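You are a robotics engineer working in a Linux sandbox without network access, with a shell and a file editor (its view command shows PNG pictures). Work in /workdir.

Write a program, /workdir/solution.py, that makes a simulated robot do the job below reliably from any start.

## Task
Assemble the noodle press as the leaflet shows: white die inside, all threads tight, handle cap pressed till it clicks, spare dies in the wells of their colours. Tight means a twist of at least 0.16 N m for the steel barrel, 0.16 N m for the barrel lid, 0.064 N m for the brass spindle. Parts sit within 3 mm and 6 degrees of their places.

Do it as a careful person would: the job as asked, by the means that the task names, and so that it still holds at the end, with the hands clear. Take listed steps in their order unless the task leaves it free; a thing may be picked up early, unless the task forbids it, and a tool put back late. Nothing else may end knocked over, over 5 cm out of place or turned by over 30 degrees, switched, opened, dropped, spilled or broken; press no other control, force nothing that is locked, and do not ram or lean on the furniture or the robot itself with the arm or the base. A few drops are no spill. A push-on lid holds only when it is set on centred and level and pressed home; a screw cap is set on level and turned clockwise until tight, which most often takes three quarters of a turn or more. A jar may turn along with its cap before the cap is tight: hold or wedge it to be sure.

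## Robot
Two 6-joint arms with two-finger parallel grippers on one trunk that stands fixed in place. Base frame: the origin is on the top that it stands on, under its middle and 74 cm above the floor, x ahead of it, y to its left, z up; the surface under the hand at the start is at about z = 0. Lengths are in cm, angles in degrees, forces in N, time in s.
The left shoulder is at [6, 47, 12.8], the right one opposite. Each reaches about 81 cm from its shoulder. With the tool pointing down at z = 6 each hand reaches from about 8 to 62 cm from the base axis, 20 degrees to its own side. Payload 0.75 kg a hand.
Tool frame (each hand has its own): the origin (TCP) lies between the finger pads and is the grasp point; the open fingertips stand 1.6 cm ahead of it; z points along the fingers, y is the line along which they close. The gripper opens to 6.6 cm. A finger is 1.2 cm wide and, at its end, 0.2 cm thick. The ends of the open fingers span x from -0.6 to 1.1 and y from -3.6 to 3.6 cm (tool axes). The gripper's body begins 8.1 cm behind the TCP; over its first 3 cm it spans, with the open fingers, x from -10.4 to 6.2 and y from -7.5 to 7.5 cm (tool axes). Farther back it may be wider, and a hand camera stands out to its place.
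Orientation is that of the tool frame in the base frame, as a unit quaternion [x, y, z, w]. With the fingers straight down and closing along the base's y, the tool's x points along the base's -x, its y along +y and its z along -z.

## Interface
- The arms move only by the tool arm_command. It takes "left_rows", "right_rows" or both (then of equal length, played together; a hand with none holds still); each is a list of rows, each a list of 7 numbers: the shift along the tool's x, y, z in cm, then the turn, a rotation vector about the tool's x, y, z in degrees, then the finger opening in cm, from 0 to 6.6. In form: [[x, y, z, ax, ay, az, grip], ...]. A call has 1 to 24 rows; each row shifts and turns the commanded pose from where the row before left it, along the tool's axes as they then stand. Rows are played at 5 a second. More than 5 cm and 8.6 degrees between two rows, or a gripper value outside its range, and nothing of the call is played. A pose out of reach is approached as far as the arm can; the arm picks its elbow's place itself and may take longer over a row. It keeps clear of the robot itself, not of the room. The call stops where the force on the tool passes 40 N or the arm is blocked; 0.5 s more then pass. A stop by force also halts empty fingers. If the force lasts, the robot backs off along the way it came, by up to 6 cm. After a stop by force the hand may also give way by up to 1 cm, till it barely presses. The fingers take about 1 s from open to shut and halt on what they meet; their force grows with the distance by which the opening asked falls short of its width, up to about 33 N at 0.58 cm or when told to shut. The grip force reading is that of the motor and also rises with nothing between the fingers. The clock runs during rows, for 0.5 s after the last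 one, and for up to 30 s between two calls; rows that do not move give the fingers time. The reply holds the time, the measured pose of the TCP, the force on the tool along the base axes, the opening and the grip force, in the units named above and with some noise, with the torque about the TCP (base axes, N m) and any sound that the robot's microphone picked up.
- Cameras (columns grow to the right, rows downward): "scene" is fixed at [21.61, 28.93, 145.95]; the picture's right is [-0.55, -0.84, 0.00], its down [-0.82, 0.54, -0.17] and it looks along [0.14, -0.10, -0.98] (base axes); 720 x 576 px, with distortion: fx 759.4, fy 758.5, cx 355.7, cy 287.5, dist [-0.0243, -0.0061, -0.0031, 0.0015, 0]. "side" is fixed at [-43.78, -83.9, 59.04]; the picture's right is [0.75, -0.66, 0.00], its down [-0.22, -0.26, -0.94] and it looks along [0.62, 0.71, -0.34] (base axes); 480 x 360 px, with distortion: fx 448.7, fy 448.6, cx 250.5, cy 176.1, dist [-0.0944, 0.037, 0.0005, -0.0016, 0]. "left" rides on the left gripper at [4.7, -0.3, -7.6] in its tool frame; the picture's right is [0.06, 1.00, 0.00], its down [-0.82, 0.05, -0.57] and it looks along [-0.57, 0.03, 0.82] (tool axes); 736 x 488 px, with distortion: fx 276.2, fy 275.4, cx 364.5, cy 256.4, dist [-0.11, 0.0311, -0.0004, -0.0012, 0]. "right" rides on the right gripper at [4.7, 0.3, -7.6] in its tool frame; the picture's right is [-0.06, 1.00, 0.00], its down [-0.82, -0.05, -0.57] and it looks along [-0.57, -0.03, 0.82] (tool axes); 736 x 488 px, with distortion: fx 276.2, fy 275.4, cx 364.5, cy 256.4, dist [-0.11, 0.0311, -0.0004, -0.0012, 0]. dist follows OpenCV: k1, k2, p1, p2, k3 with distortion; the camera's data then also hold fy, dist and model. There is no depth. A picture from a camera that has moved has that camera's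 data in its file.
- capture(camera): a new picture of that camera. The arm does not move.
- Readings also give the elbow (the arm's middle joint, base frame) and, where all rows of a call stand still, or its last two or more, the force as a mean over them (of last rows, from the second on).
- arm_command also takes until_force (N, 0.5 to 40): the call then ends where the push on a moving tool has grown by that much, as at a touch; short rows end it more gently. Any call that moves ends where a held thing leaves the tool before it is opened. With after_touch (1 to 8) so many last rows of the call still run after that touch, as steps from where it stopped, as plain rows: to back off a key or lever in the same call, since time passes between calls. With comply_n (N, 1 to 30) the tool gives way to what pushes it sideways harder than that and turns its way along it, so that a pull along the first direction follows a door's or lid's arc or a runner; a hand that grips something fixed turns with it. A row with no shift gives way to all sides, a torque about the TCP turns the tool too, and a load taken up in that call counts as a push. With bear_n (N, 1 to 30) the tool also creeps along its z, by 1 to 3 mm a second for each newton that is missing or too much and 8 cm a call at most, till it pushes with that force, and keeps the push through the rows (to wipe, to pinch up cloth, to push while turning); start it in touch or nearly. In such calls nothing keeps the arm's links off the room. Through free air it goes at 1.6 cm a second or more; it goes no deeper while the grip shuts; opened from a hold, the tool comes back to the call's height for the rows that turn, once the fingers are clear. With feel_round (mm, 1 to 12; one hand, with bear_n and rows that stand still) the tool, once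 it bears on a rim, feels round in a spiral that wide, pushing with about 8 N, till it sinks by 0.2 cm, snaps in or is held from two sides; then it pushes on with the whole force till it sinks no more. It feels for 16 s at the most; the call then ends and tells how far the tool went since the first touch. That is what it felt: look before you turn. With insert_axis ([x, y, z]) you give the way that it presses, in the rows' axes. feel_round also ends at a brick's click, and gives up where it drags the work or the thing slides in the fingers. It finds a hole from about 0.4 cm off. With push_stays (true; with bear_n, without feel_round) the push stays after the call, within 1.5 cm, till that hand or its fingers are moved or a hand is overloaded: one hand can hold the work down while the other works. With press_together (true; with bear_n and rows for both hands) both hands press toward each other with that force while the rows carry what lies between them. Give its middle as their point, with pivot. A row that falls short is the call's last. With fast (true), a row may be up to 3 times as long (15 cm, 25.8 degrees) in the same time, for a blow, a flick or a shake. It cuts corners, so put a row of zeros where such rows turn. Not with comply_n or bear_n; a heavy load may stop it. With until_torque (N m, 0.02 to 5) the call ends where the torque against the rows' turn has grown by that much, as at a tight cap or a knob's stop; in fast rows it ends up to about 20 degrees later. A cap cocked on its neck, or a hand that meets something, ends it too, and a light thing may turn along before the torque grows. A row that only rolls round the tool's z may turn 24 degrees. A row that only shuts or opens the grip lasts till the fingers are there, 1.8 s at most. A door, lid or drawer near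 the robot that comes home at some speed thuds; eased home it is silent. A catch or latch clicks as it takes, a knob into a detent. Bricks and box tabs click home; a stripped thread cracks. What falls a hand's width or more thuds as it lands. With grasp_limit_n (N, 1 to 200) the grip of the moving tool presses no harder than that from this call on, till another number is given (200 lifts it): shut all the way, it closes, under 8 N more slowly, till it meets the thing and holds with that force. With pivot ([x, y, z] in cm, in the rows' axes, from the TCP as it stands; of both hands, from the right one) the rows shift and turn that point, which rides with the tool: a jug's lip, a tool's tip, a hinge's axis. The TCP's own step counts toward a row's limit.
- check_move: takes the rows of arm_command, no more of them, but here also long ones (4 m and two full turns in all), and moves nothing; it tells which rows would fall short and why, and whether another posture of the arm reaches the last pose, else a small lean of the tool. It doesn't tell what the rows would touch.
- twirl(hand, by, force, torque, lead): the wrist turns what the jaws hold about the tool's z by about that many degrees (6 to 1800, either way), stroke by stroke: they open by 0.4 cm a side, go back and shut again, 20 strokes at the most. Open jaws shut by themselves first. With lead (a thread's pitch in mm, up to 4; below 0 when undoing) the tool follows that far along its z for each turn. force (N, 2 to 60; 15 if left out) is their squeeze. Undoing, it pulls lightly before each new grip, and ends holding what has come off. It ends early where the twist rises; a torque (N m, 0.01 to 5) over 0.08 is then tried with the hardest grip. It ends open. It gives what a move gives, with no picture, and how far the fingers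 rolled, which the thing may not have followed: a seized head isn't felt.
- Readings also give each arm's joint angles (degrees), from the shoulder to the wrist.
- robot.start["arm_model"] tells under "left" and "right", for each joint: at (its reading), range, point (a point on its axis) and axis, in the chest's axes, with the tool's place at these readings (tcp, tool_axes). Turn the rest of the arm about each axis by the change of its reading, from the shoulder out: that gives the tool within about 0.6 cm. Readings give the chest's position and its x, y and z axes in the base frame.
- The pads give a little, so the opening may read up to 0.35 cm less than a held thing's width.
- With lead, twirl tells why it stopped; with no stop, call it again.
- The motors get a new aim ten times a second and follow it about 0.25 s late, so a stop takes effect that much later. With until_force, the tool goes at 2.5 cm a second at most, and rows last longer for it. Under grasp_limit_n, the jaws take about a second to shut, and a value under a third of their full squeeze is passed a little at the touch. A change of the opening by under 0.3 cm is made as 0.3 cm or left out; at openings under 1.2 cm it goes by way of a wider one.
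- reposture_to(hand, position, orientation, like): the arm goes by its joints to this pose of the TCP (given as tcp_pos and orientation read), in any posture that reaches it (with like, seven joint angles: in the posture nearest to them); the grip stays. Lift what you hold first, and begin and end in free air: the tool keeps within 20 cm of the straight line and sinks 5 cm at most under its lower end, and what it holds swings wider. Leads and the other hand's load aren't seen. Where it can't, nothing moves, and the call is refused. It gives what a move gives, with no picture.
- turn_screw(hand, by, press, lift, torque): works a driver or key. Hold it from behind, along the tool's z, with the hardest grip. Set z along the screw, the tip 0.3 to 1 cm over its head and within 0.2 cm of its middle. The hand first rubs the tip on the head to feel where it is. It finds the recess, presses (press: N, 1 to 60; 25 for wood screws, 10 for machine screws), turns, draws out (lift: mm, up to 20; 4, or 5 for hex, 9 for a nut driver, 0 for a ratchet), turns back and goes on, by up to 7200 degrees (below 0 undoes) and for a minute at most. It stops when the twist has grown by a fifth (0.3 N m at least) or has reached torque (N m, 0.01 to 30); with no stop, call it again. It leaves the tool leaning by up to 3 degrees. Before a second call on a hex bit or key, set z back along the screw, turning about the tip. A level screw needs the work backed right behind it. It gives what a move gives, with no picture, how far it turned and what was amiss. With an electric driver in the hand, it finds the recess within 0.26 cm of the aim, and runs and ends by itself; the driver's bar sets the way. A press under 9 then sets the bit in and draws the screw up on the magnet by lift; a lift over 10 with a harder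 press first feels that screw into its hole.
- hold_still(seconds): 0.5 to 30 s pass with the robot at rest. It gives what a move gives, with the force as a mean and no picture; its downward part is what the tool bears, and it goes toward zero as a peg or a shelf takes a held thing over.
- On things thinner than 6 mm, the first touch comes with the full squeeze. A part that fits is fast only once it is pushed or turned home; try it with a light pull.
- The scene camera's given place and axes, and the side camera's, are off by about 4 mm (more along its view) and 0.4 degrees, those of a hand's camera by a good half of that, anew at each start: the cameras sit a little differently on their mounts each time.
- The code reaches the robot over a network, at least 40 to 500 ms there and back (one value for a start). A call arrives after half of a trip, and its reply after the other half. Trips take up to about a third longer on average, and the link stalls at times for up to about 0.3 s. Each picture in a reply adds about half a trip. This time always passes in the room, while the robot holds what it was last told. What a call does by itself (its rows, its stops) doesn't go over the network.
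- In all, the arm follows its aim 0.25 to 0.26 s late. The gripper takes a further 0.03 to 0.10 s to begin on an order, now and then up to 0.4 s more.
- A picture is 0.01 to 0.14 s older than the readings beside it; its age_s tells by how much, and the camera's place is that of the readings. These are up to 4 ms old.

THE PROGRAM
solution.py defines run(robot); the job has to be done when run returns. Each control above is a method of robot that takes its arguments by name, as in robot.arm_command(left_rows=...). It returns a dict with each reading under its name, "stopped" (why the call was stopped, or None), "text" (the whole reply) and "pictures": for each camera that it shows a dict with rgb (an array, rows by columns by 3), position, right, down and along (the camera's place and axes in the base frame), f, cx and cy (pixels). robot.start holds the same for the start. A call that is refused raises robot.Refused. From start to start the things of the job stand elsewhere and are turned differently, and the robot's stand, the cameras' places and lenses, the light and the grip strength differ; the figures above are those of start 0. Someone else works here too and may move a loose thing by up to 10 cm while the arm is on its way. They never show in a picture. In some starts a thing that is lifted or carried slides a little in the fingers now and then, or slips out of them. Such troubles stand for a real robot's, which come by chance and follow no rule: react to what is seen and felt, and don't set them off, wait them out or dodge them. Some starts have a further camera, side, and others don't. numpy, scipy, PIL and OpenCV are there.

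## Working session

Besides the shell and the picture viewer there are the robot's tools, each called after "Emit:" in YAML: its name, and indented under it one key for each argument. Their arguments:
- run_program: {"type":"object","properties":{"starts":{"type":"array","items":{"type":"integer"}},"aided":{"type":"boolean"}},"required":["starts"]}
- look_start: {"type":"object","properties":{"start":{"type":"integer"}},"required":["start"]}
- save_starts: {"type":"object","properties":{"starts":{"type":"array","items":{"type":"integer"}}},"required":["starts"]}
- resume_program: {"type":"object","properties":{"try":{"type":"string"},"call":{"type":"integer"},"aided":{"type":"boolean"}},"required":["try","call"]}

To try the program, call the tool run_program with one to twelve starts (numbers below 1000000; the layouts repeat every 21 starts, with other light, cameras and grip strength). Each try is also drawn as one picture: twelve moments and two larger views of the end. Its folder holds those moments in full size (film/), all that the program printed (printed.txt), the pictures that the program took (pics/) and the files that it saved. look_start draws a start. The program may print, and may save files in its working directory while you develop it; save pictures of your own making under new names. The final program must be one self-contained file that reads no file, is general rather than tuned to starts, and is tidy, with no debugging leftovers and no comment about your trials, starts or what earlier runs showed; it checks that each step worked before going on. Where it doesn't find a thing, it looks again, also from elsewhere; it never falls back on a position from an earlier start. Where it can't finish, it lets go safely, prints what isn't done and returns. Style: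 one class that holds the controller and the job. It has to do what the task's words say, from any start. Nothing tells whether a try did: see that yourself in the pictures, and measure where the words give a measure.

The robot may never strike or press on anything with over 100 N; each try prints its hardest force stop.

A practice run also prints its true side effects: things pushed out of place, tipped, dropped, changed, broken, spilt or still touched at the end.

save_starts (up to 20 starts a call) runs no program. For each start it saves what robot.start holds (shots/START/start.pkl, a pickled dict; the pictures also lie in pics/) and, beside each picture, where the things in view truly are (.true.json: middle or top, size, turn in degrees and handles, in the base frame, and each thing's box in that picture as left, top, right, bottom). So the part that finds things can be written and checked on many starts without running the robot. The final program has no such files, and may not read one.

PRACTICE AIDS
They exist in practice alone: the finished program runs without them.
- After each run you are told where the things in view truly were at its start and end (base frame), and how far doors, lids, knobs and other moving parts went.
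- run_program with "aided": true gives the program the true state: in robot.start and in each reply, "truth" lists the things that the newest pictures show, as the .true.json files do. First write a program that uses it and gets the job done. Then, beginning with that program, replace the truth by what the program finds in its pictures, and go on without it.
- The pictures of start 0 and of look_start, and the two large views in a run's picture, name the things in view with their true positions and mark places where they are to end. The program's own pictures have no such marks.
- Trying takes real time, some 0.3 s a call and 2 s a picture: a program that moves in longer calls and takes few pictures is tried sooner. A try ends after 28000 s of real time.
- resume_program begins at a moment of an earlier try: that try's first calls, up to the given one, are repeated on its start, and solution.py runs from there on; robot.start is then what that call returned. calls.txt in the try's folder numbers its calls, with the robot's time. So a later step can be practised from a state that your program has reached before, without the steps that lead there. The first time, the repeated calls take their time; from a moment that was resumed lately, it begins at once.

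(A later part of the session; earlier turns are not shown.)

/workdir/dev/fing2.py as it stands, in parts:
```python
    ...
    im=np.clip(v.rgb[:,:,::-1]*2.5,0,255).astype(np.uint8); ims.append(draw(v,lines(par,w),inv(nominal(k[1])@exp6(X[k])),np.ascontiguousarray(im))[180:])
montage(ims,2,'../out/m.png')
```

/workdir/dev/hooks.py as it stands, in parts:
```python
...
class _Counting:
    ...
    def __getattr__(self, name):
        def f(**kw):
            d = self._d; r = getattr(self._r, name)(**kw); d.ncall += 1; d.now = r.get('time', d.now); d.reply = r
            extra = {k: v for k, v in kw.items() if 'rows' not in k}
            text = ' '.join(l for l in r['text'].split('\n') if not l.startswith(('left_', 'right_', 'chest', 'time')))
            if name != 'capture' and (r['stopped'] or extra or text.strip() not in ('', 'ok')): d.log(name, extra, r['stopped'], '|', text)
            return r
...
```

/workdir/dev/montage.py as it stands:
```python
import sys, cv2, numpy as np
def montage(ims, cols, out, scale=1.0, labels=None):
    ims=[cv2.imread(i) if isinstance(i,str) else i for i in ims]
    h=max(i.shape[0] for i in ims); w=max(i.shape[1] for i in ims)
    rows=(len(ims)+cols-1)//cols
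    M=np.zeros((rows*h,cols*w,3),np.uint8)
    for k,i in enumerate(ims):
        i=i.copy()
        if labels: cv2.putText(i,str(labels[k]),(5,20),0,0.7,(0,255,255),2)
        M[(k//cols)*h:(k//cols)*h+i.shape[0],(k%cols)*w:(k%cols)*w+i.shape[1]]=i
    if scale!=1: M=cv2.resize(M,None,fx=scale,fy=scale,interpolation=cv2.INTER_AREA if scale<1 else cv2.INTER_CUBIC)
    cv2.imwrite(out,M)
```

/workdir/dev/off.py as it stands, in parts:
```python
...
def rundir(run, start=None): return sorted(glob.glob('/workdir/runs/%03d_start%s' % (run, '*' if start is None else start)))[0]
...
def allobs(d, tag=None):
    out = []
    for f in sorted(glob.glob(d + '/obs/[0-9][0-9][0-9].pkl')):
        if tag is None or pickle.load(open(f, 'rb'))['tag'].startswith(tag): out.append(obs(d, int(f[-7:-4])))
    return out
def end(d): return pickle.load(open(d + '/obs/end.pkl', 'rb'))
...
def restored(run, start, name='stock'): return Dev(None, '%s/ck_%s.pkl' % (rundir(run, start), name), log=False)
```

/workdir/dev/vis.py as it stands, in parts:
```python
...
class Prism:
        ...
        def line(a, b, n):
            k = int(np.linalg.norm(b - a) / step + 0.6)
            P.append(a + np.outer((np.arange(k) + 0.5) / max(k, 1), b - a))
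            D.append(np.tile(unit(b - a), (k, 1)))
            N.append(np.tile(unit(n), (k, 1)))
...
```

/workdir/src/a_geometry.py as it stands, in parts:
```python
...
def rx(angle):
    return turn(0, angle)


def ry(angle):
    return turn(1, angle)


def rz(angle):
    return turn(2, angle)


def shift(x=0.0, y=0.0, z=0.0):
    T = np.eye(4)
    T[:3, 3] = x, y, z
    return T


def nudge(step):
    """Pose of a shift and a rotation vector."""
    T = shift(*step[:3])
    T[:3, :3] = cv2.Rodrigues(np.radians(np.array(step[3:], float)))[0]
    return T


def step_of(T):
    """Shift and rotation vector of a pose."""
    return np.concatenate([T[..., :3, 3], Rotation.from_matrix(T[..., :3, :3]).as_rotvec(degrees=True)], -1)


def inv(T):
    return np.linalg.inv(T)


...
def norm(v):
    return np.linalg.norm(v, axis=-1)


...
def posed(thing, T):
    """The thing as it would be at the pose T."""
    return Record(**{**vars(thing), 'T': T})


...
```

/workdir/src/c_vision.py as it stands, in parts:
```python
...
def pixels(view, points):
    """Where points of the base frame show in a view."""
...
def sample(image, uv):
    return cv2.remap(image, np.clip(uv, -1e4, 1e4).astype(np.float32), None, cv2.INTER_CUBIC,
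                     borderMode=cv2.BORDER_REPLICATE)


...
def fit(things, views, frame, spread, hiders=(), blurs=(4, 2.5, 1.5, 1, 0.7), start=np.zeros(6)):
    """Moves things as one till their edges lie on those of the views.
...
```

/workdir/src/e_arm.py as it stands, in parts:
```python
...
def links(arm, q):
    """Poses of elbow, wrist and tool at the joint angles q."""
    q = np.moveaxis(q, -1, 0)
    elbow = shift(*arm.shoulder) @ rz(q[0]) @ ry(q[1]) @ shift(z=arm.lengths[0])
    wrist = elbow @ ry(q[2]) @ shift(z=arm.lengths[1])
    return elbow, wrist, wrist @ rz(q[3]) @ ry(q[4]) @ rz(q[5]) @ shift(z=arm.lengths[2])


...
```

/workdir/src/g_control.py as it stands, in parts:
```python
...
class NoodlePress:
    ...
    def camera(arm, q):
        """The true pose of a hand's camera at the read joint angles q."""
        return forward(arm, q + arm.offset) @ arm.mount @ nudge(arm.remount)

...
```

Emit:
run_program:
  starts: [9,13,5]

```text
start 9: the program ran to its end; ended at 197 s after 90 calls; force stops 0; side effects: none; picture: runs/010_start9/film.png
truly, at the start (base frame, cm): noodle bowl middle [40.6, 27.3, 3.3], turned 174.0 degrees; steel pillar middle [31.5, 24.8, 4.7], turned -90.0 degrees; steel pillar middle [48.5, 40.6, 4.7], turned -15.0 degrees; press bridge middle [36.7, 44.1, 2.1], turned 52.0 degrees; white noodle die middle [16.8, 36.2, 1.7], turned 122.0 degrees; red noodle die middle [23.0, 10.3, 2.0], turned -58.0 degrees; green noodle die middle [30.6, -15.8, 2.0], turned 24.0 degrees; yellow noodle die middle [49.8, -7.0, 2.0], turned -173.0 degrees; orange piston middle [25.9, 31.3, 3.1], turned -89.0 degrees; cross handle middle [26.3, -23.0, 1.8], turned -167.0 degrees; steel barrel middle [19.5,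 23.0, 4.1], turned 172.0 degrees; barrel lid middle [22.5, 2.7, 2.4], turned 83.0 degrees; brass spindle middle [34.5, -5.2, 2.5], turned -7.0 degrees; handle cap middle [36.6, -24.0, 2.0], turned -180.0 degrees; pastry board middle [34.5, 8.8, 1.7], turned -90.0 degrees; press foot middle [39.1, 8.8, 2.6], turned -90.0 degrees
truly, at the end (base frame, cm): noodle bowl middle [40.6, 27.3, 3.3], turned 174.0 degrees; steel pillar middle [31.5, 24.8, 4.7], turned -90.0 degrees; steel pillar middle [48.5, 40.6, 4.7], turned -15.0 degrees; press bridge middle [36.7, 44.1, 2.1], turned 52.0 degrees; white noodle die middle [16.8, 36.2, 1.7], turned 122.0 degrees; red noodle die middle [23.0, 10.3, 2.0], turned -58.0 degrees; green noodle die middle [30.6, -15.8, 2.0], turned 24.0 degrees; yellow noodle die middle [49.8, -7.0, 2.0], turned -173.0 degrees; orange piston middle [25.9, 31.3, 3.1], turned -89.0 degrees; cross handle middle [26.3, -23.0, 1.8], turned -167.0 degrees; steel barrel middle [19.5, 23.0, 4.1], turned 172.0 degrees; barrel lid middle [22.5, 2.7, 2.4], turned 83.0 degrees; brass spindle middle [34.5, -5.2, 2.5], turned -7.0 degrees; handle cap middle [36.6, -24.0, 2.0], turned -180.0 degrees; yellow t-shirt middle [31.6, -41.2, 1.2], its own corners (two of the hem, then the upper outer ends) [[19.1, -34.1, 0.2], [20.4, -33.8, 1.2], [29.2, -42.2, 1.6], [29.7, -43.8, 0.5]], the middle of its top edge [21.8, -48.3, 0.9], 25% lying open; noodle press leaflet middle [61.9, 38.8, 13.3], turned -90.0 degrees
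real 229 robot 197 calls 90

start 13: the program ran to its end; ended at 206 s after 90 calls; force stops 0; side effects: none; picture: runs/010_start13/film.png
truly, at the start (base frame, cm): noodle bowl middle [43.5, 28.3, 3.3], turned -90.0 degrees; steel pillar middle [31.5, 24.8, 4.7], turned -90.0 degrees; steel pillar middle [43.7, 48.5, 3.5], turned -135.0 degrees; press bridge middle [36.6, 40.3, 2.1], turned -9.0 degrees; white noodle die middle [21.0, 45.7, 2.0], turned -157.0 degrees; red noodle die middle [45.6, -22.6, 2.0], turned 158.0 degrees; green noodle die middle [22.4, 8.4, 2.0], turned -106.0 degrees; yellow noodle die middle [28.9, -23.5, 2.0], turned -15.0 degrees; orange piston middle [15.1, 30.1, 2.4], turned 72.0 degrees; cross handle middle [32.8, -15.5, 1.8], turned -33.0 degrees; steel barrel middle [16.0, 21.5, 3.7], turned 144.0 degrees; barrel lid middle [48.9, -7.6, 2.4], turned -16.0 degrees; brass spindle middle [34.0, -5.2, 2.5], turned -38.0 degrees; handle cap middle [25.9, 2.9, 2.0], turned -159.0 degrees; pastry board middle [34.5, 8.8, 1.7], turned -90.0 degrees; press foot middle [39.1, 8.8, 2.6], turned -90.0 degrees
truly, at the end (base frame, cm): noodle bowl middle [43.5, 28.3, 3.3], turned -90.0 degrees; steel pillar middle [31.5, 24.8, 4.7], turned -90.0 degrees; steel pillar middle [43.7, 48.5, 3.5], turned -135.0 degrees; press bridge middle [36.6, 40.3, 2.1], turned -9.0 degrees; white noodle die middle [21.0, 45.7, 2.0], turned -157.0 degrees; red noodle die middle [45.6, -22.6, 2.0], turned 158.0 degrees; green noodle die middle [22.4, 8.4, 2.0], turned -106.0 degrees; yellow noodle die middle [28.9, -23.5, 2.0], turned -15.0 degrees; orange piston middle [15.1, 30.1, 2.4], turned 72.0 degrees; cross handle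 middle [32.8, -15.5, 1.8], turned -33.0 degrees; steel barrel middle [16.0, 21.5, 3.7], turned 144.0 degrees; barrel lid middle [48.9, -7.6, 2.4], turned -16.0 degrees; brass spindle middle [34.0, -5.2, 2.5], turned -38.0 degrees; handle cap middle [25.9, 2.9, 2.0], turned -159.0 degrees; yellow t-shirt middle [31.6, -41.2, 1.2], its own corners (two of the hem, then the upper outer ends) [[19.1, -34.1, 0.2], [20.4, -33.8, 1.2], [29.2, -42.2, 1.6], [29.7, -43.8, 0.5]], the middle of its top edge [21.8, -48.3, 0.9], 25% lying open; noodle press leaflet middle [61.9, 38.8, 13.3], turned -90.0 degrees
real 247 robot 205 calls 90

start 5: the program ran to its end; ended at 170 s after 83 calls; force stops 0; side effects: none; picture: runs/010_start5/film.png
truly, at the start (base frame, cm): noodle bowl middle [43.5, 23.3, 3.3], turned -90.0 degrees; steel pillar middle [35.0, 22.2, 4.7], turned -114.0 degrees; steel pillar middle [35.4, 43.3, 3.5], turned 24.0 degrees; press bridge middle [40.5, 35.8, 2.1], turned 0.0 degrees; white noodle die middle [16.9, 34.2, 1.7], turned 49.0 degrees; red noodle die middle [18.4, -12.2, 2.0], turned 36.0 degrees; green noodle die middle [27.5, -10.8, 2.0], turned 78.0 degrees; yellow noodle die middle [35.0, -10.8, 2.0], turned -175.0 degrees; orange piston middle [25.9, 26.3, 3.1], turned -177.0 degrees; cross handle middle [28.9, -21.3, 1.8], turned 86.0 degrees; steel barrel middle [13.7, 19.6, 2.9], turned -49.0 degrees; barrel lid middle [46.9, -15.5, 2.4], turned -146.0 degrees; brass spindle middle [47.2, -29.9, 2.5], turned 48.0 degrees; handle cap middle [39.8, -35.1, 0.8], turned 55.0 degrees; press foot middle [39.1, 3.8, 2.6], turned -90.0 degrees; pastry board middle [34.5, 3.8, 1.7], turned -90.0 degrees
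truly, at the end (base frame, cm): noodle bowl middle [43.5, 23.3, 3.3], turned -90.0 degrees; steel pillar middle [35.0, 22.2, 4.7], turned -114.0 degrees; steel pillar middle [35.4, 43.3, 3.5], turned 24.0 degrees; press bridge middle [40.5, 35.8, 2.1], turned 0.0 degrees; white noodle die middle [16.9, 34.2, 1.7], turned 49.0 degrees; red noodle die middle [18.4, -12.2, 2.0], turned 36.0 degrees; green noodle die middle [27.5, -10.8, 2.0], turned 78.0 degrees; yellow noodle die middle [35.0, -10.8, 2.0], turned -175.0 degrees; orange piston middle [25.9, 26.3, 3.1], turned -177.0 degrees; cross handle middle [28.9, -21.3, 1.8], turned 86.0 degrees; steel barrel middle [13.7, 19.6, 2.9], turned -49.0 degrees; barrel lid middle [46.9, -15.5, 2.4], turned -146.0 degrees; brass spindle middle [47.2, -29.9, 2.5], turned 48.0 degrees; handle cap middle [39.8, -35.1, 0.8], turned 55.0 degrees; yellow t-shirt middle [31.6, -46.1, 1.2], its own corners (two of the hem, then the upper outer ends) [[19.1, -39.1, 0.2], [20.4, -38.7, 1.2], [29.2, -47.2, 1.6], [29.7, -48.8, 0.5]], the middle of its top edge [21.9, -53.3, 0.9], 25% lying open; noodle press leaflet middle [61.9, 33.8, 13.3], turned -90.0 degrees
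real 211 robot 169 calls 83
```

```bash
cd /workdir && ls runs/010_start9 && for s in 9 13 5; do echo == $s; cut -c1-160 runs/010_start$s/log.txt | tail -19; done; head -5 runs/010_start9/log.txt | cut -c1-300; tail -2 runs/010_start9/calls.txt
```

```text
calls.txt
ck_stock.pkl
film
film.png
log.txt
obs
pics
printed.txt
solution.py
== 9
[90 197s] arm_command {} None | right joints allow a turn about the tool's z of: [170.0, -170.0]
[90 197s] CHECKPOINT stock
[90 197s] bowl 0.73 [ 40.29  27.45   1.38  -1.87   0.8  133.38]
[90 197s] bridge 0.80 [36.3  44.21  1.2  -0.02 -0.03 52.45]
[90 197s] barrel 0.77 [ 19.17  23.06   1.13  -0.56   0.43 105.05]
[90 197s] lid 0.77 [ 22.15   2.76   1.25  -0.39   0.2  125.22]
[90 197s] white die 0.85 [  16.81   36.25    1.05   49.95    0.57 -171.62]
[90 197s] red die 0.80 [ 22.63  10.41   1.25   0.32   0.93 -38.3 ]
[90 197s] green die 0.77 [ 30.25 -15.81   1.15  -0.96   0.43 131.57]
[90 197s] yellow die 0.79 [ 49.49  -6.92   1.25  -0.61   0.17 149.37]
[90 197s] piston 0.75 [  25.53   31.4     1.22    0.24    0.16 -113.02]
[90 197s] handle 0.71 [ 25.9  -22.89   1.2    0.49   0.46  12.89]
[90 197s] cap 0.76 [ 36.21 -23.93   1.21  -1.98   0.69 141.72]
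[90 197s] spindle 0.55 [  36.95   -5.93    2.51 -118.53   16.93  118.59]
[90 197s] holder 0.78 [ 31.01  31.47   0.17   0.85   3.9  -24.49]
[90 197s] holder 0.63 [ 45.13 -16.09   1.1    0.59   0.74 -77.43]
[90 197s] holder 0.42 None
[90 197s] pillar 0.69 [  48.13   40.75    1.2     0.53    0.13 -151.97]
[90 197s] pillar 0.67 [31.1  24.93  1.2  -0.05  0.43 11.94]
== 13
[90 205s] arm_command {} None | right joints allow a turn about the tool's z of: [170.0, -170.0]
[90 205s] CHECKPOINT stock
[90 205s] bowl 0.62 [ 43.18  28.9    1.08  -3.08   0.02 179.31]
[90 205s] bridge 0.74 [ 36.17  40.91   0.82   0.16   0.25 171.44]
[90 205s] barrel 0.76 [  16.78   21.94    1.16   33.12    0.37 -175.63]
[90 205s] lid 0.62 [ 49.17  -6.95   0.89  -1.88   0.77 135.44]
[90 205s] white die 0.82 [20.32 45.79  1.33 -1.02  1.16 82.87]
[90 205s] red die 0.64 [ 46.03 -22.18   0.97   0.29   1.23 -26.08]
[90 205s] green die 0.63 [ 22.2    8.76   0.97   2.45   2.23 -95.36]
[90 205s] yellow die 0.75 [  29.35  -23.33    0.96    1.47    0.18 -166.36]
[90 205s] piston 0.73 [ 15.25  30.44   0.55 -27.99   0.94 173.98]
[90 205s] handle 0.62 [ 33.05 -15.24   0.95  -0.22   0.89 148.12]
[90 205s] cap 0.67 [ 25.73   3.26   1.16  -1.9    0.49 151.05]
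[90 205s] spindle 0.44 [ 35.6   -2.43   2.    91.01  44.58 -99.61]
[90 205s] holder 0.72 [ 30.86  31.97   0.01   1.42   5.82 -27.46]
[90 205s] holder 0.58 [  46.    -15.61    0.93    6.1     2.13 -141.4 ]
[90 205s] holder 0.42 None
[90 205s] pillar 0.59 [43.22 49.25 -0.4  -0.04  0.68  6.42]
[90 205s] pillar 0.51 [  31.33   25.35    1.09    3.05    0.21 -172.28]
== 5
[83 169s] arm_command {} None | right joints allow a turn about the tool's z of: [170.0, -170.0]
[83 169s] CHECKPOINT stock
[83 169s] bowl 0.67 [ 43.53  22.85   1.51   0.78   0.9  -81.7 ]
[83 169s] bridge 0.72 [40.63 35.4   1.39 -0.62 -0.31 -0.29]
[83 169s] barrel 0.74 [ 13.73  19.31  -0.05  -0.43   0.34 103.12]
[83 169s] lid 0.69 [  46.68  -15.9     1.3     0.32    0.1  -145.61]
[83 169s] white die 0.80 [  17.4    33.94    1.12   50.2     0.69 -171.28]
[83 169s] red die 0.75 [ 18.11 -12.51   1.24  -1.97   1.93  91.16]
[83 169s] green die 0.74 [ 27.24 -11.17   1.2   -1.2    1.17  91.83]
[83 169s] yellow die 0.76 [ 34.79 -11.19   1.28  -2.34   0.44 158.75]
[83 169s] piston 0.67 [ 25.91  25.97   1.2   -0.88   0.11 165.26]
[83 169s] handle 0.67 [ 28.64 -21.61   1.27   0.37   0.43  85.28]
[83 169s] cap 0.61 [  39.47  -35.44    0.16    2.44    0.7  -148.01]
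[83 169s] spindle 0.53 [  48.9   -28.32    2.62  102.02   41.39 -100.9 ]
[83 169s] holder 0.72 [31.42 25.86  0.29 -2.02  3.56 59.01]
[83 169s] holder 0.73 [ 45.22 -21.61   1.34  -0.65   0.6   94.71]
[83 169s] holder 0.68 [31.4  19.44  0.07 -2.27  3.27 69.62]
[83 169s] pillar 0.60 [ 35.57  42.86   0.1   -0.63   0.43 112.11]
[83 169s] pillar 0.57 [ 34.97  21.92   1.3    0.35   0.36 -88.68]
[1 3s] arm_command {} None | left joints allow a turn about the tool's z of: [170.0, -170.0]
[2 7s] arm_command {} None | right joints allow a turn about the tool's z of: [170.0, -170.0]
[4 11s] arm_command {} None | left joints allow a turn about the tool's z of: [220.0, -120.0]
[6 14s] arm_command {} None | left joints allow a turn about the tool's z of: [160.0, -180.0]
[8 19s] arm_command {} None | left joints allow a turn about the tool's z of: [30.0, -310.0]
89 194.7 s capture
90 196.8 s arm_command
```

```bash
cd /workdir && sed -i "s/('left_', 'right_', 'chest', 'time')/('left', 'right', 'chest', 'time')/" dev/hooks.py && cat > dev/t_cal.py <<'E'
from off import *
for s in map(int,sys.argv[2:]):
    d=restored(int(sys.argv[1]),s); print('start',s,'foot',step_of(d.foot.T),'board',step_of(d.board.T))
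    for a in d.arms: print(a.side,a.offset,a.remount)
    for x in d.sights:
        T=d.camera(x.arm,x.q); e=step_of(inv(d.foot.T)@T@x.seen); w=x.weight@step_of(inv(T)@d.foot.T@inv(x.seen))
        f=fit([d.foot],[x.view],T,[.3,.3,.3,1,1,1],blurs=(2,1,.6))
        print(' ',x.arm.side[0],x.q.round(0),e,'%.1f'%norm(w),'%.2f'%f.score,f.count)
E
python3 dev/t_cal.py 10 13 9
```

```text
start 13 foot [41.74  9.4   1.13  0.    0.    0.66] board [34.24  9.16 -0.   -0.    0.    0.65]
left [-1.08  0.37 -0.12  4.7   1.61  1.57] [ 0.31 -0.23  0.45 -0.28  0.02 -0.01]
right [ 3.04  0.89 -1.04 -5.51 -1.08  0.26] [ 0.03 -0.13 -0.06 -0.32  0.16  0.11]
  l [-48.  43.  46.   0.  91. -48.] [ 0.02  0.04 -0.05 -0.15  0.05 -0.1 ] 2.6 0.78 643
  l [-28.  14.  87. -34.  64.   9.] [-0.02  0.01 -0.02 -0.27  0.31 -0.07] 3.5 0.79 686
  l [-15.  42.  61. -49.  89. 137.] [-0.12 -0.   -0.06 -0.01  0.32 -0.23] 3.7 0.77 731
  l [-57.  50.  35.   9.  99. 153.] [ 0.06 -0.05 -0.03 -0.26 -0.08 -0.3 ] 4.0 0.78 832
  l [-80.  21.  91.  44.  66. 139.] [-0.   -0.12  0.01 -0.47  0.13 -0.27] 4.1 0.76 734
  l [ -70.   -1.  118.   46.   34. -137.] [-0.03 -0.07  0.07 -0.47  0.24 -0.24] 5.4 0.78 665
  l [ -34.   -4.  119.  -47.   27. -155.] [-0.04 -0.03  0.03 -0.27  0.42 -0.04] 3.9 0.82 748
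  l [ -16.   43.   57.  -48.   91. -166.] [-0.17  0.02 -0.08 -0.2   0.25 -0.13] 4.3 0.79 763
  l [-32.  -4. 121. -48.  26. 148.] [-0.    0.    0.04 -0.24  0.29 -0.08] 3.8 0.79 702
  r [ 69.  46.  47. -21.  63.  45.] [-0.06 -0.03 -0.03  0.25  0.09  0.18] 4.0 0.75 665
  r [ 75.  32.  75. -38.  50. 160.] [-0.    0.02 -0.02  0.38  0.28  0.23] 4.3 0.77 617
  r [57. 17. 99.  7. 20. -1.] [0.09 0.09 0.05 0.19 0.08 0.11] 3.9 0.73 702
  r [  74.   30.   76.  -39.   51. -141.] [-0.01  0.05  0.09  0.14 -0.15  0.19] 3.1 0.76 691
  r [  80.   60.   23.  -40.   91. -100.] [ 0.01 -0.01 -0.04  0.49 -0.38  0.45] 6.0 0.77 600
  r [  31.   65.   17.   51.   94. -113.] [-0.13  0.02 -0.15  0.07  0.19 -0.06] 4.4 0.72 726
  r [33. 62. 22. 50. 91. 69.] [-0.12 -0.07 -0.08  0.11  0.15 -0.06] 3.8 0.76 771
  r [ 38.  32.  74.  49.  51. 139.] [ 0.03 -0.03  0.01  0.03  0.31  0.11] 3.3 0.75 758
  r [  37.   31.   76.   51.   51. -163.] [ 0.01  0.04 -0.    0.02  0.2   0.12] 2.2 0.73 749
start 9 foot [41.66  8.92  1.27 -0.    0.    0.05] board [34.12  8.87 -0.   -0.    0.    0.01]
left [-0.26 -0.11  0.32  0.89  0.78 -2.94] [ 0.19 -0.   -0.01 -0.13  0.02 -0.01]
right [-1.33 -0.3   0.37  3.79  1.   -0.02] [ 0.11 -0.01  0.24  0.13  0.29  0.17]
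  l [-49.  40.  51.   1.  89. -50.] [-0.01 -0.01  0.02  0.01  0.1  -0.01] 1.1 0.81 766
  l [-30.  13.  90. -30.  64.  12.] [ 0.   -0.   -0.03 -0.07 -0.06 -0.05] 1.2 0.81 705
  l [-16.  39.  64. -44.  89. 143.] [-0.01  0.   -0.04  0.01 -0.05 -0.04] 1.1 0.80 744
  l [-58.  48.  39.  13.  98. 156.] [ 0.   -0.04  0.01 -0.03  0.09 -0.05] 1.4 0.81 834
  l [-82.  21.  91.  48.  69. 143.] [-0.02 -0.02 -0.02  0.    0.26  0.08] 2.5 0.81 705
  l [ -73.   -1.  119.   50.   37. -134.] [-0.    0.03 -0.01 -0.05  0.05  0.05] 1.0 0.82 654
  l [ -35.   -6.  121.  -40.   27. -154.] [-0.01  0.01 -0.02  0.02  0.11  0.04] 1.0 0.83 726
  l [ -17.   40.   62.  -44.   89. -160.] [ 0.01  0.03 -0.03 -0.05 -0.14  0.03] 1.7 0.82 750
  l [-34.  -6. 122. -42.  27. 150.] [-0.02  0.01 -0.01  0.1   0.    0.06] 1.3 0.82 689
  r [ 69.  44.  52. -22.  61.  46.] [-0.04 -0.02  0.02 -0.05  0.32  0.01] 3.6 0.79 789
  r [ 78.  29.  79. -48.  47. -80.] [-0.07 -0.02  0.05 -0.15  0.43 -0.04] 3.5 0.80 653
  r [  60.   20.   92.   -1.   22. -153.] [-0.03 -0.07  0.01 -0.22  0.24  0.01] 2.5 0.79 746
  r [ 42.  28.  82.  44.  46. -46.] [ 0.01 -0.02 -0.05 -0.11 -0.16 -0.1 ] 2.2 0.78 723
  r [62. 19. 97. -5. 19. 32.] [ 0.01 -0.02 -0.04 -0.07  0.03 -0.06] 1.2 0.78 710
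  r [ 42.  31.  75.  40.  49. 139.] [-0.   -0.04 -0.02 -0.19 -0.02  0.09] 1.7 0.78 745
  r [ 37.  65.  15.  41.  92. 131.] [ 0.04 -0.01 -0.02 -0.03 -0.07 -0.02] 1.0 0.77 767
  r [  35.   66.   17.   41.   91. -142.] [ 0.01  0.07 -0.06  0.15 -0.11 -0.09] 2.7 0.77 761
  r [  86.   61.   21.  -49.   90. -129.] [-0.05  0.03 -0.05  0.02  0.41  0.03] 3.0 0.80 683
```

```bash
cd /workdir && cat > dev/t_cal2.py <<'E'
from off import *
def solve(d, extra):
    spread=np.r_[np.tile([2,1.5,1.5,4,4,4,.13,.13,.28,.15,.15,.15],2),2,2,.1,5]
    names=dict(base=np.tile([.3,.3,.3,.5,.5,.01],2),lengths=np.tile([.3,.3,.3],2),sag=np.tile([1.,1,1],2),foottilt=np.array([.5,.5]),mountwide=np.tile([.5,.5,.5,1,1,1],2),gain=np.tile([1.]*6,2),axes=np.tile([1.]*6,2))
    sp=np.r_[spread,*[names[e] for e in extra]]
    def misfit(x,ret=False):
        v=x*sp; P={}; k=28
        for e in names: 
            P[e]=v[k:k+len(names[e])] if e in extra else 0*names[e]
            if e in extra: k+=len(names[e])
        foot=d.rough_foot@shift(*v[24:27])@rz(v[27])@rx(P['foottilt'][0])@ry(P['foottilt'][1]); out=[]
        for s in d.sights:
            i=0 if s.arm.side=='left' else 1; own=v[12*i:12*i+12]; a=s.arm; q=s.q+own[:6]
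            g=lambda e:P[e].reshape(2,-1)[i]
            el,wr,to=links(a,s.q); r=lambda T:norm(T[:2,3]-a.shoulder[:2])
            q=q+np.r_[0,g('sag')[0]*(r(wr)+r(el))/60,g('sag')[1]*(r(wr)-r(el))/30,0,g('sag')[2]*(r(to)-r(wr))/20,0]+g('gain')*(s.q-[0,30,60,0,60,0])/100
            L=a.lengths+g('lengths'); ax=g('axes')
            T=shift(*a.shoulder)@nudge(g('base'))@rz(q[0])@rx(ax[0])@ry(q[1])@shift(z=L[0])@rx(ax[1])@rz(ax[2])@ry(q[2])@shift(z=L[1])@rx(ax[3])@rz(q[3])@rx(ax[4])@ry(q[4])@rx(ax[5])@rz(q[5])@shift(z=L[2])@a.mount@nudge(own[6:]+g('mountwide'))
            out.append(s.weight@step_of(inv(T)@foot@inv(s.seen)))
        if ret: return np.array(out),foot,v
        return np.r_[x,np.ravel(out)]
    r=least_squares(misfit,np.zeros(len(sp)))
    o,foot,v=misfit(r.x,True); print('  %-22s rms %.2f prior %.1f foot'%(extra,np.sqrt((o**2).mean()),(r.x**2).sum()),step_of(foot),v[28:])
for s in map(int,sys.argv[2:]):
    d=restored(int(sys.argv[1]),s); print(s)
    for e in ([],['base'],['lengths'],['sag'],['foottilt'],['mountwide'],['gain'],['axes']): solve(d,e)
E
python3 dev/t_cal2.py 10 13 9 5
```

```text
13
  []                     rms 1.62 prior 31.3 foot [41.74  9.4   1.12  0.    0.    0.65] []
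  ['base']               rms 0.75 prior 29.1 foot [41.89  9.28  1.22  0.    0.    0.7 ] [ 0.04 -0.4  -0.02  0.35 -0.25 -0.   -0.02  0.39 -0.16 -0.21  0.1   0.  ]
  ['lengths']            rms 0.98 prior 30.1 foot [42.19  9.81  1.18  0.    0.    0.89] [0.06 0.12 0.32 0.4  0.41 0.32]
  ['sag']                rms 1.39 prior 38.0 foot [41.91  9.38  1.02  0.    0.    0.64] [-0.34  0.06  0.18 -0.13 -1.01  0.44]
  ['foottilt']           rms 1.35 prior 33.8 foot [41.55  9.31  0.96 -0.1   0.45  0.6 ] [-0.1   0.45]
  ['mountwide']          rms 1.61 prior 9.9 foot [41.75  9.4   1.11  0.    0.    0.65] [ 0.3  -0.24  0.35 -0.32 -0.01 -0.01  0.03 -0.14 -0.05 -0.36  0.18  0.13]
  ['gain']               rms 1.27 prior 41.5 foot [41.99  9.37  0.94  0.    0.    0.63] [-0.17 -0.24  0.39 -0.07  0.06 -0.02 -0.46  0.34  0.82 -0.04  0.12 -0.03]
  ['axes']               rms 1.35 prior 30.1 foot [41.7   9.36  1.14  0.    0.    0.66] [ 0.5  -0.19 -0.   -0.01 -0.21  0.18 -0.28  0.28  0.01 -0.07  0.24  0.02]
9
  []                     rms 0.84 prior 12.9 foot [41.66  8.92  1.27 -0.    0.    0.05] []
  ['base']               rms 0.52 prior 15.4 foot [41.54  8.93  1.22 -0.    0.    0.01] [-0.03  0.13 -0.03 -0.08 -0.26 -0.    0.02 -0.12 -0.16  0.41 -0.55 -0.  ]
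  ['lengths']            rms 0.81 prior 12.6 foot [41.59  8.94  1.25 -0.    0.    0.05] [-0.05 -0.06 -0.03 -0.08  0.02  0.06]
  ['sag']                rms 0.80 prior 13.7 foot [41.62  8.93  1.3  -0.    0.    0.05] [ 0.04  0.09 -0.07 -0.08  0.39 -0.24]
  ['foottilt']           rms 0.74 prior 12.0 foot [41.57  8.87  1.21 -0.07  0.2   0.03] [-0.07  0.2 ]
  ['mountwide']          rms 0.83 prior 3.3 foot [41.66  8.92  1.27 -0.    0.    0.05] [ 0.16 -0.   -0.01 -0.14  0.14 -0.18  0.1  -0.01  0.18  0.14  0.3   0.17]
  ['gain']               rms 0.68 prior 15.6 foot [41.6   8.96  1.35 -0.    0.    0.07] [ 0.11  0.02 -0.14  0.13  0.04 -0.01  0.14 -0.04 -0.01  0.38  0.21 -0.  ]
  ['axes']               rms 0.81 prior 13.2 foot [41.66  8.92  1.28 -0.    0.    0.06] [-0.06  0.03 -0.08 -0.07  0.04  0.06 -0.1   0.04 -0.09 -0.11  0.1  -0.17]
5
  []                     rms 1.16 prior 14.7 foot [41.82  3.39  1.29  0.   -0.   -0.34] []
  ['base']               rms 1.00 prior 15.2 foot [41.77  3.41  1.22  0.   -0.   -0.45] [ 0.01  0.08 -0.11 -0.43 -0.23  0.    0.01 -0.07 -0.1   0.02 -0.37 -0.  ]
  ['lengths']            rms 1.16 prior 14.1 foot [41.78  3.5   1.28  0.   -0.   -0.28] [-0.08 -0.06 -0.01  0.01  0.04 -0.08]
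  ['sag']                rms 1.12 prior 16.8 foot [41.74  3.4   1.33  0.   -0.   -0.33] [ 0.07 -0.12 -0.15 -0.06  0.83 -0.14]
  ['foottilt']           rms 1.10 prior 13.6 foot [41.76  3.44  1.25  0.1   0.14 -0.36] [0.1  0.14]
  ['mountwide']          rms 1.16 prior 3.4 foot [41.81  3.39  1.3   0.   -0.   -0.35] [-0.13  0.12  0.44 -0.16  0.09 -0.04 -0.22  0.14  0.05 -0.06  0.1   0.14]
  ['gain']               rms 1.04 prior 17.2 foot [41.74  3.33  1.37  0.   -0.   -0.38] [-0.12  0.01  0.02  0.34  0.15 -0.03  0.59  0.35  0.16  0.03  0.26 -0.04]
  ['axes']               rms 1.07 prior 15.4 foot [41.82  3.39  1.29  0.   -0.   -0.43] [-0.27  0.06 -0.   -0.06  0.08 -0.01 -0.4  -0.04  0.32 -0.03 -0.08 -0.02]
```

```bash
cd /workdir && cat > dev/t_cal3.py <<'E'
from off import *
def load(run,s):
    E=end(rundir(run,s)); arms={a.side:a for a in E['arms']}
    return [Record(arm=arms[a],q=q,weight=w,seen=T) for a,q,w,T in E['sights']], shift(42,3.8 if s%21 in (5,7) else 8.8,1.2)
names=dict(bxyz=np.tile([.3,.3,.3],2),btilt=np.tile([.4,.4],2),lengths=np.tile([.25,.25],2),hand=np.tile([.25],2),sag=np.tile([.5,.5,.5],2),scale=np.tile([.5],2),axes=np.tile([.3]*6,2),gain=np.tile([.4]*6,2),links=np.tile([.15]*7,2))
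def solve(S, place, extra, show=False):
    spread=np.r_[np.tile([2,1.5,1.5,4,4,4,.13,.13,.28,.2,.2,.2],2),2,2,.05,5]
    sp=np.r_[spread,*[names[e] for e in extra]]
    G=[[s for s in S if s.arm.side==side] for side in ('left','right')]
    Q=[np.array([s.q for s in g]) for g in G]; W=[np.array([s.weight for s in g]) for g in G]; SE=[np.array([s.seen for s in g]) for g in G]
    def misfit(x,ret=False):
        v=x*sp; P={}; k=28
        for e in names: P[e]=0*names[e]
        for e in extra: P[e]=v[k:k+len(names[e])]; k+=len(names[e])
        foot=place@shift(*v[24:27])@rz(v[27]); out=[]
        for i in (0,1):
            own=v[12*i:12*i+12]; a=G[i][0].arm; q=Q[i]+own[:6]
            g=lambda e:P[e].reshape(2,-1)[i]
            el,wr,to=links(a,Q[i]); r=lambda T:norm(T[:,:2,3]-a.shoulder[:2])
            q[:,1]+=g('sag')[0]*(r(wr)+r(el))/60; q[:,2]+=g('sag')[1]*(r(wr)-r(el))/30; q[:,4]+=g('sag')[2]*(r(to)-r(wr))/20; q=(q+g('gain')*(Q[i]-[0,30,60,0,60,0])/100).T
            L=a.lengths+np.r_[g('lengths'),g('hand')]; ax=g('axes'); l=g('links')
            T=shift(*a.shoulder)@nudge(np.r_[g('bxyz'),g('btilt'),0])@rz(q[0])@shift(l[0],l[1])@rx(ax[0])@ry(q[1])@shift(z=L[0])@rx(ax[1])@rz(ax[2])@ry(q[2])@shift(l[2],0,L[1])@rx(ax[3])@rz(q[3])@shift(l[3],l[4])@rx(ax[4])@ry(q[4])@shift(l[5],l[6])@rx(ax[5])@rz(q[5])@shift(z=L[2])@a.mount@nudge(own[6:])
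            se=SE[i].copy(); se[:,2,3]*=1+g('scale')[0]/100
            out.append((W[i]@step_of(inv(T)@foot@inv(se))[...,None])[...,0])
        if ret: return np.vstack(out),foot,v
        return np.r_[x,np.ravel(np.vstack(out))]
    r=least_squares(misfit,np.zeros(len(sp)))
    o,foot,v=misfit(r.x,True); ev=r.cost+np.linalg.slogdet(r.jac.T@r.jac)[1]/2
    if show: print('  rms %.2f'%np.sqrt((o**2).mean()),v[24:28],v[6:9],v[18:21],v[28:])
    return ev,v[24:28]
D=[load(*a) for a in [(9,0),(9,1),(9,7),(9,12),(10,9),(10,13),(10,5)]]
if __name__=='__main__':
  for e in ([],['bxyz'],['btilt'],['lengths'],['lengths','hand'],['scale'],['sag'],['axes'],['gain'],['links'],['bxyz','btilt'],['btilt','lengths'],['btilt','scale'],*[['bxyz','btilt',k] for k in ('lengths','hand','scale','sag','axes','gain','links')]):
    R=[solve(*d,e) for d in D]; print('%-32s'%e,np.array([r[0] for r in R]).round(0),'%.0f'%sum(r[0] for r in R),np.sqrt(np.mean([r[1]**2 for r in R],0)))
  for d in D: solve(*d,['bxyz','btilt'],True)
E
python3 dev/t_cal3.py
```

```text
[]                               [120. 159. 139. 172. 133. 245. 169.] 1138 [0.22 0.31 0.07 0.37]
['bxyz']                         [123. 140. 133. 176. 135. 160. 172.] 1038 [0.2  0.28 0.   0.34]
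['btilt']                        [122. 142. 124. 126. 127. 192. 161.] 995 [0.24 0.3  0.08 0.39]
['lengths']                      [124. 148. 133. 178. 136. 165. 174.] 1059 [0.22 0.42 0.05 0.42]
['lengths', 'hand']              [124. 148. 133. 179. 137. 163. 175.] 1059 [0.23 0.41 0.05 0.42]
['scale']                        [120. 160. 139. 173. 133. 242. 169.] 1136 [0.22 0.3  0.07 0.36]
['sag']                          [126. 161. 143. 180. 139. 223. 174.] 1147 [0.21 0.3  0.09 0.37]
['axes']                         [134. 166. 148. 176. 147. 219. 177.] 1167 [0.23 0.3  0.07 0.39]
['gain']                         [133. 157. 151. 168. 140. 220. 176.] 1145 [0.21 0.31 0.12 0.37]
['links']                        [129. 148. 132. 156. 137. 152. 173.] 1026 [0.21 0.33 0.03 0.41]
['bxyz', 'btilt']                [124. 119. 126. 125. 122. 143. 161.] 919 [0.23 0.27 0.01 0.38]
['btilt', 'lengths']             [125. 129. 126. 129. 126. 146. 164.] 946 [0.24 0.4  0.07 0.45]
['btilt', 'scale']               [123. 142. 125. 127. 127. 190. 160.] 994 [0.24 0.3  0.08 0.39]
['bxyz', 'btilt', 'lengths']     [127. 123. 129. 129. 126. 145. 165.] 945 [0.21 0.34 0.01 0.4 ]
['bxyz', 'btilt', 'hand']        [124. 119. 126. 125. 123. 143. 162.] 922 [0.23 0.27 0.01 0.38]
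['bxyz', 'btilt', 'scale']       [125. 119. 126. 125. 122. 143. 160.] 921 [0.23 0.27 0.01 0.38]
['bxyz', 'btilt', 'sag']         [130. 125. 132. 130. 128. 147. 165.] 958 [0.24 0.26 0.01 0.37]
['bxyz', 'btilt', 'axes']        [138. 132. 138. 136. 134. 150. 167.] 997 [0.24 0.27 0.01 0.39]
['bxyz', 'btilt', 'gain']        [136. 132. 138. 136. 134. 153. 169.] 998 [0.26 0.29 0.01 0.39]
['bxyz', 'btilt', 'links']       [134. 128. 135. 132. 130. 147. 168.] 975 [0.19 0.28 0.01 0.39]
  rms 0.60 [-0.26  0.05  0.01  0.1 ] [0.1  0.16 0.12] [-0.07 -0.21  0.15] [-0.   -0.07 -0.07  0.01  0.07 -0.11 -0.   -0.07  0.22  0.08]
  rms 0.50 [-0.09  0.19  0.01  0.22] [ 0.06 -0.02  0.06] [-0.05  0.2  -0.09] [ 0.01  0.22 -0.16 -0.   -0.22 -0.17 -0.35 -0.54  0.23 -0.2 ]
  rms 0.63 [-0.13 -0.3   0.   -0.42] [ 0.04  0.01 -0.39] [ 0.01  0.04 -0.36] [-0.01 -0.08 -0.03  0.01  0.09 -0.1  -0.02 -0.27 -0.13 -0.21]
  rms 0.56 [-0.    0.1   0.01 -0.3 ] [ 0.07 -0.1  -0.24] [ 0.15  0.14 -0.04] [-0.05  0.08 -0.14  0.05 -0.08 -0.1  -0.03 -0.64  0.38 -0.45]
  rms 0.52 [-0.45  0.11  0.01  0.01] [ 0.17 -0.01  0.01] [ 0.11 -0.01  0.24] [-0.01  0.13 -0.04  0.03 -0.13 -0.17 -0.07 -0.26  0.39 -0.53]
  rms 0.75 [-0.11  0.47  0.01  0.7 ] [ 0.27 -0.17  0.34] [ 0.03 -0.02 -0.25] [ 0.03 -0.4  -0.03 -0.03  0.39 -0.18  0.34 -0.24 -0.2   0.09]
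  rms 1.00 [-0.24 -0.4   0.01 -0.45] [-0.12  0.14  0.58] [-0.22  0.13  0.07] [ 0.    0.08 -0.12  0.   -0.07 -0.12 -0.41 -0.22  0.01 -0.37]
```

```bash
cd /workdir && cat > dev/t_tips.py <<'E'
from t_cal3 import *
runs=[(9,0),(9,1),(9,7),(9,12),(10,9),(10,13),(10,5)]
import t_cal3, io, contextlib
tiles=[]; out=[]
for (run,s),dd in zip(runs,D):
    V=allobs(rundir(run,s))
    f=io.StringIO()
    with contextlib.redirect_stdout(f): solve(*dd,['bxyz','btilt'],True)
    import re; A=[np.array(x.split(),float) for x in re.findall(r'\[([^\]]*)\]',f.getvalue())]
    for i,side in enumerate(('left','right')):
        W=[v for v in V if v.o.side==side and v.o.width>6.5]
        img=np.percentile(np.array([v.rgb.mean(2) for v in W]),70,axis=0).astype(np.float32)
        arm=[x.arm for x in dd[0] if x.arm.side==side][0]
        v=posed(W[0],arm.mount@shift(*A[1+i]))
        # rectify onto the plane x=0.9 of the tool frame
        g=np.stack(np.meshgrid([0.9],np.arange(-4.5,4.5,.02),np.arange(2.2,0.4,-.02),indexing='ij'),-1)[0].transpose(1,0,2)
        r=sample(img,pixels(v,g)); r=np.clip((r-r.min())/(np.percentile(r,80)-r.min()),0,1)*255
        r=cv2.cvtColor(r.astype(np.uint8),cv2.COLOR_GRAY2BGR)
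        for y in (-3.3,3.3): cv2.line(r,(int((y+4.5)/.02),0),(int((y+4.5)/.02),89),(0,0,255),1)
        cv2.line(r,(0,30),(449,30),(0,200,0),1); cv2.putText(r,'%d %s %s w%.2f'%(s,side[0],A[1+i],W[0].o.width),(90,60),0,.45,(255,0,0),1); tiles.append(r)
cv2.imwrite('out/m.png',np.vstack([np.hstack(tiles[i:i+2]) for i in range(0,14,2)]))
E
python3 dev/t_tips.py
```

```text
(no output)
```

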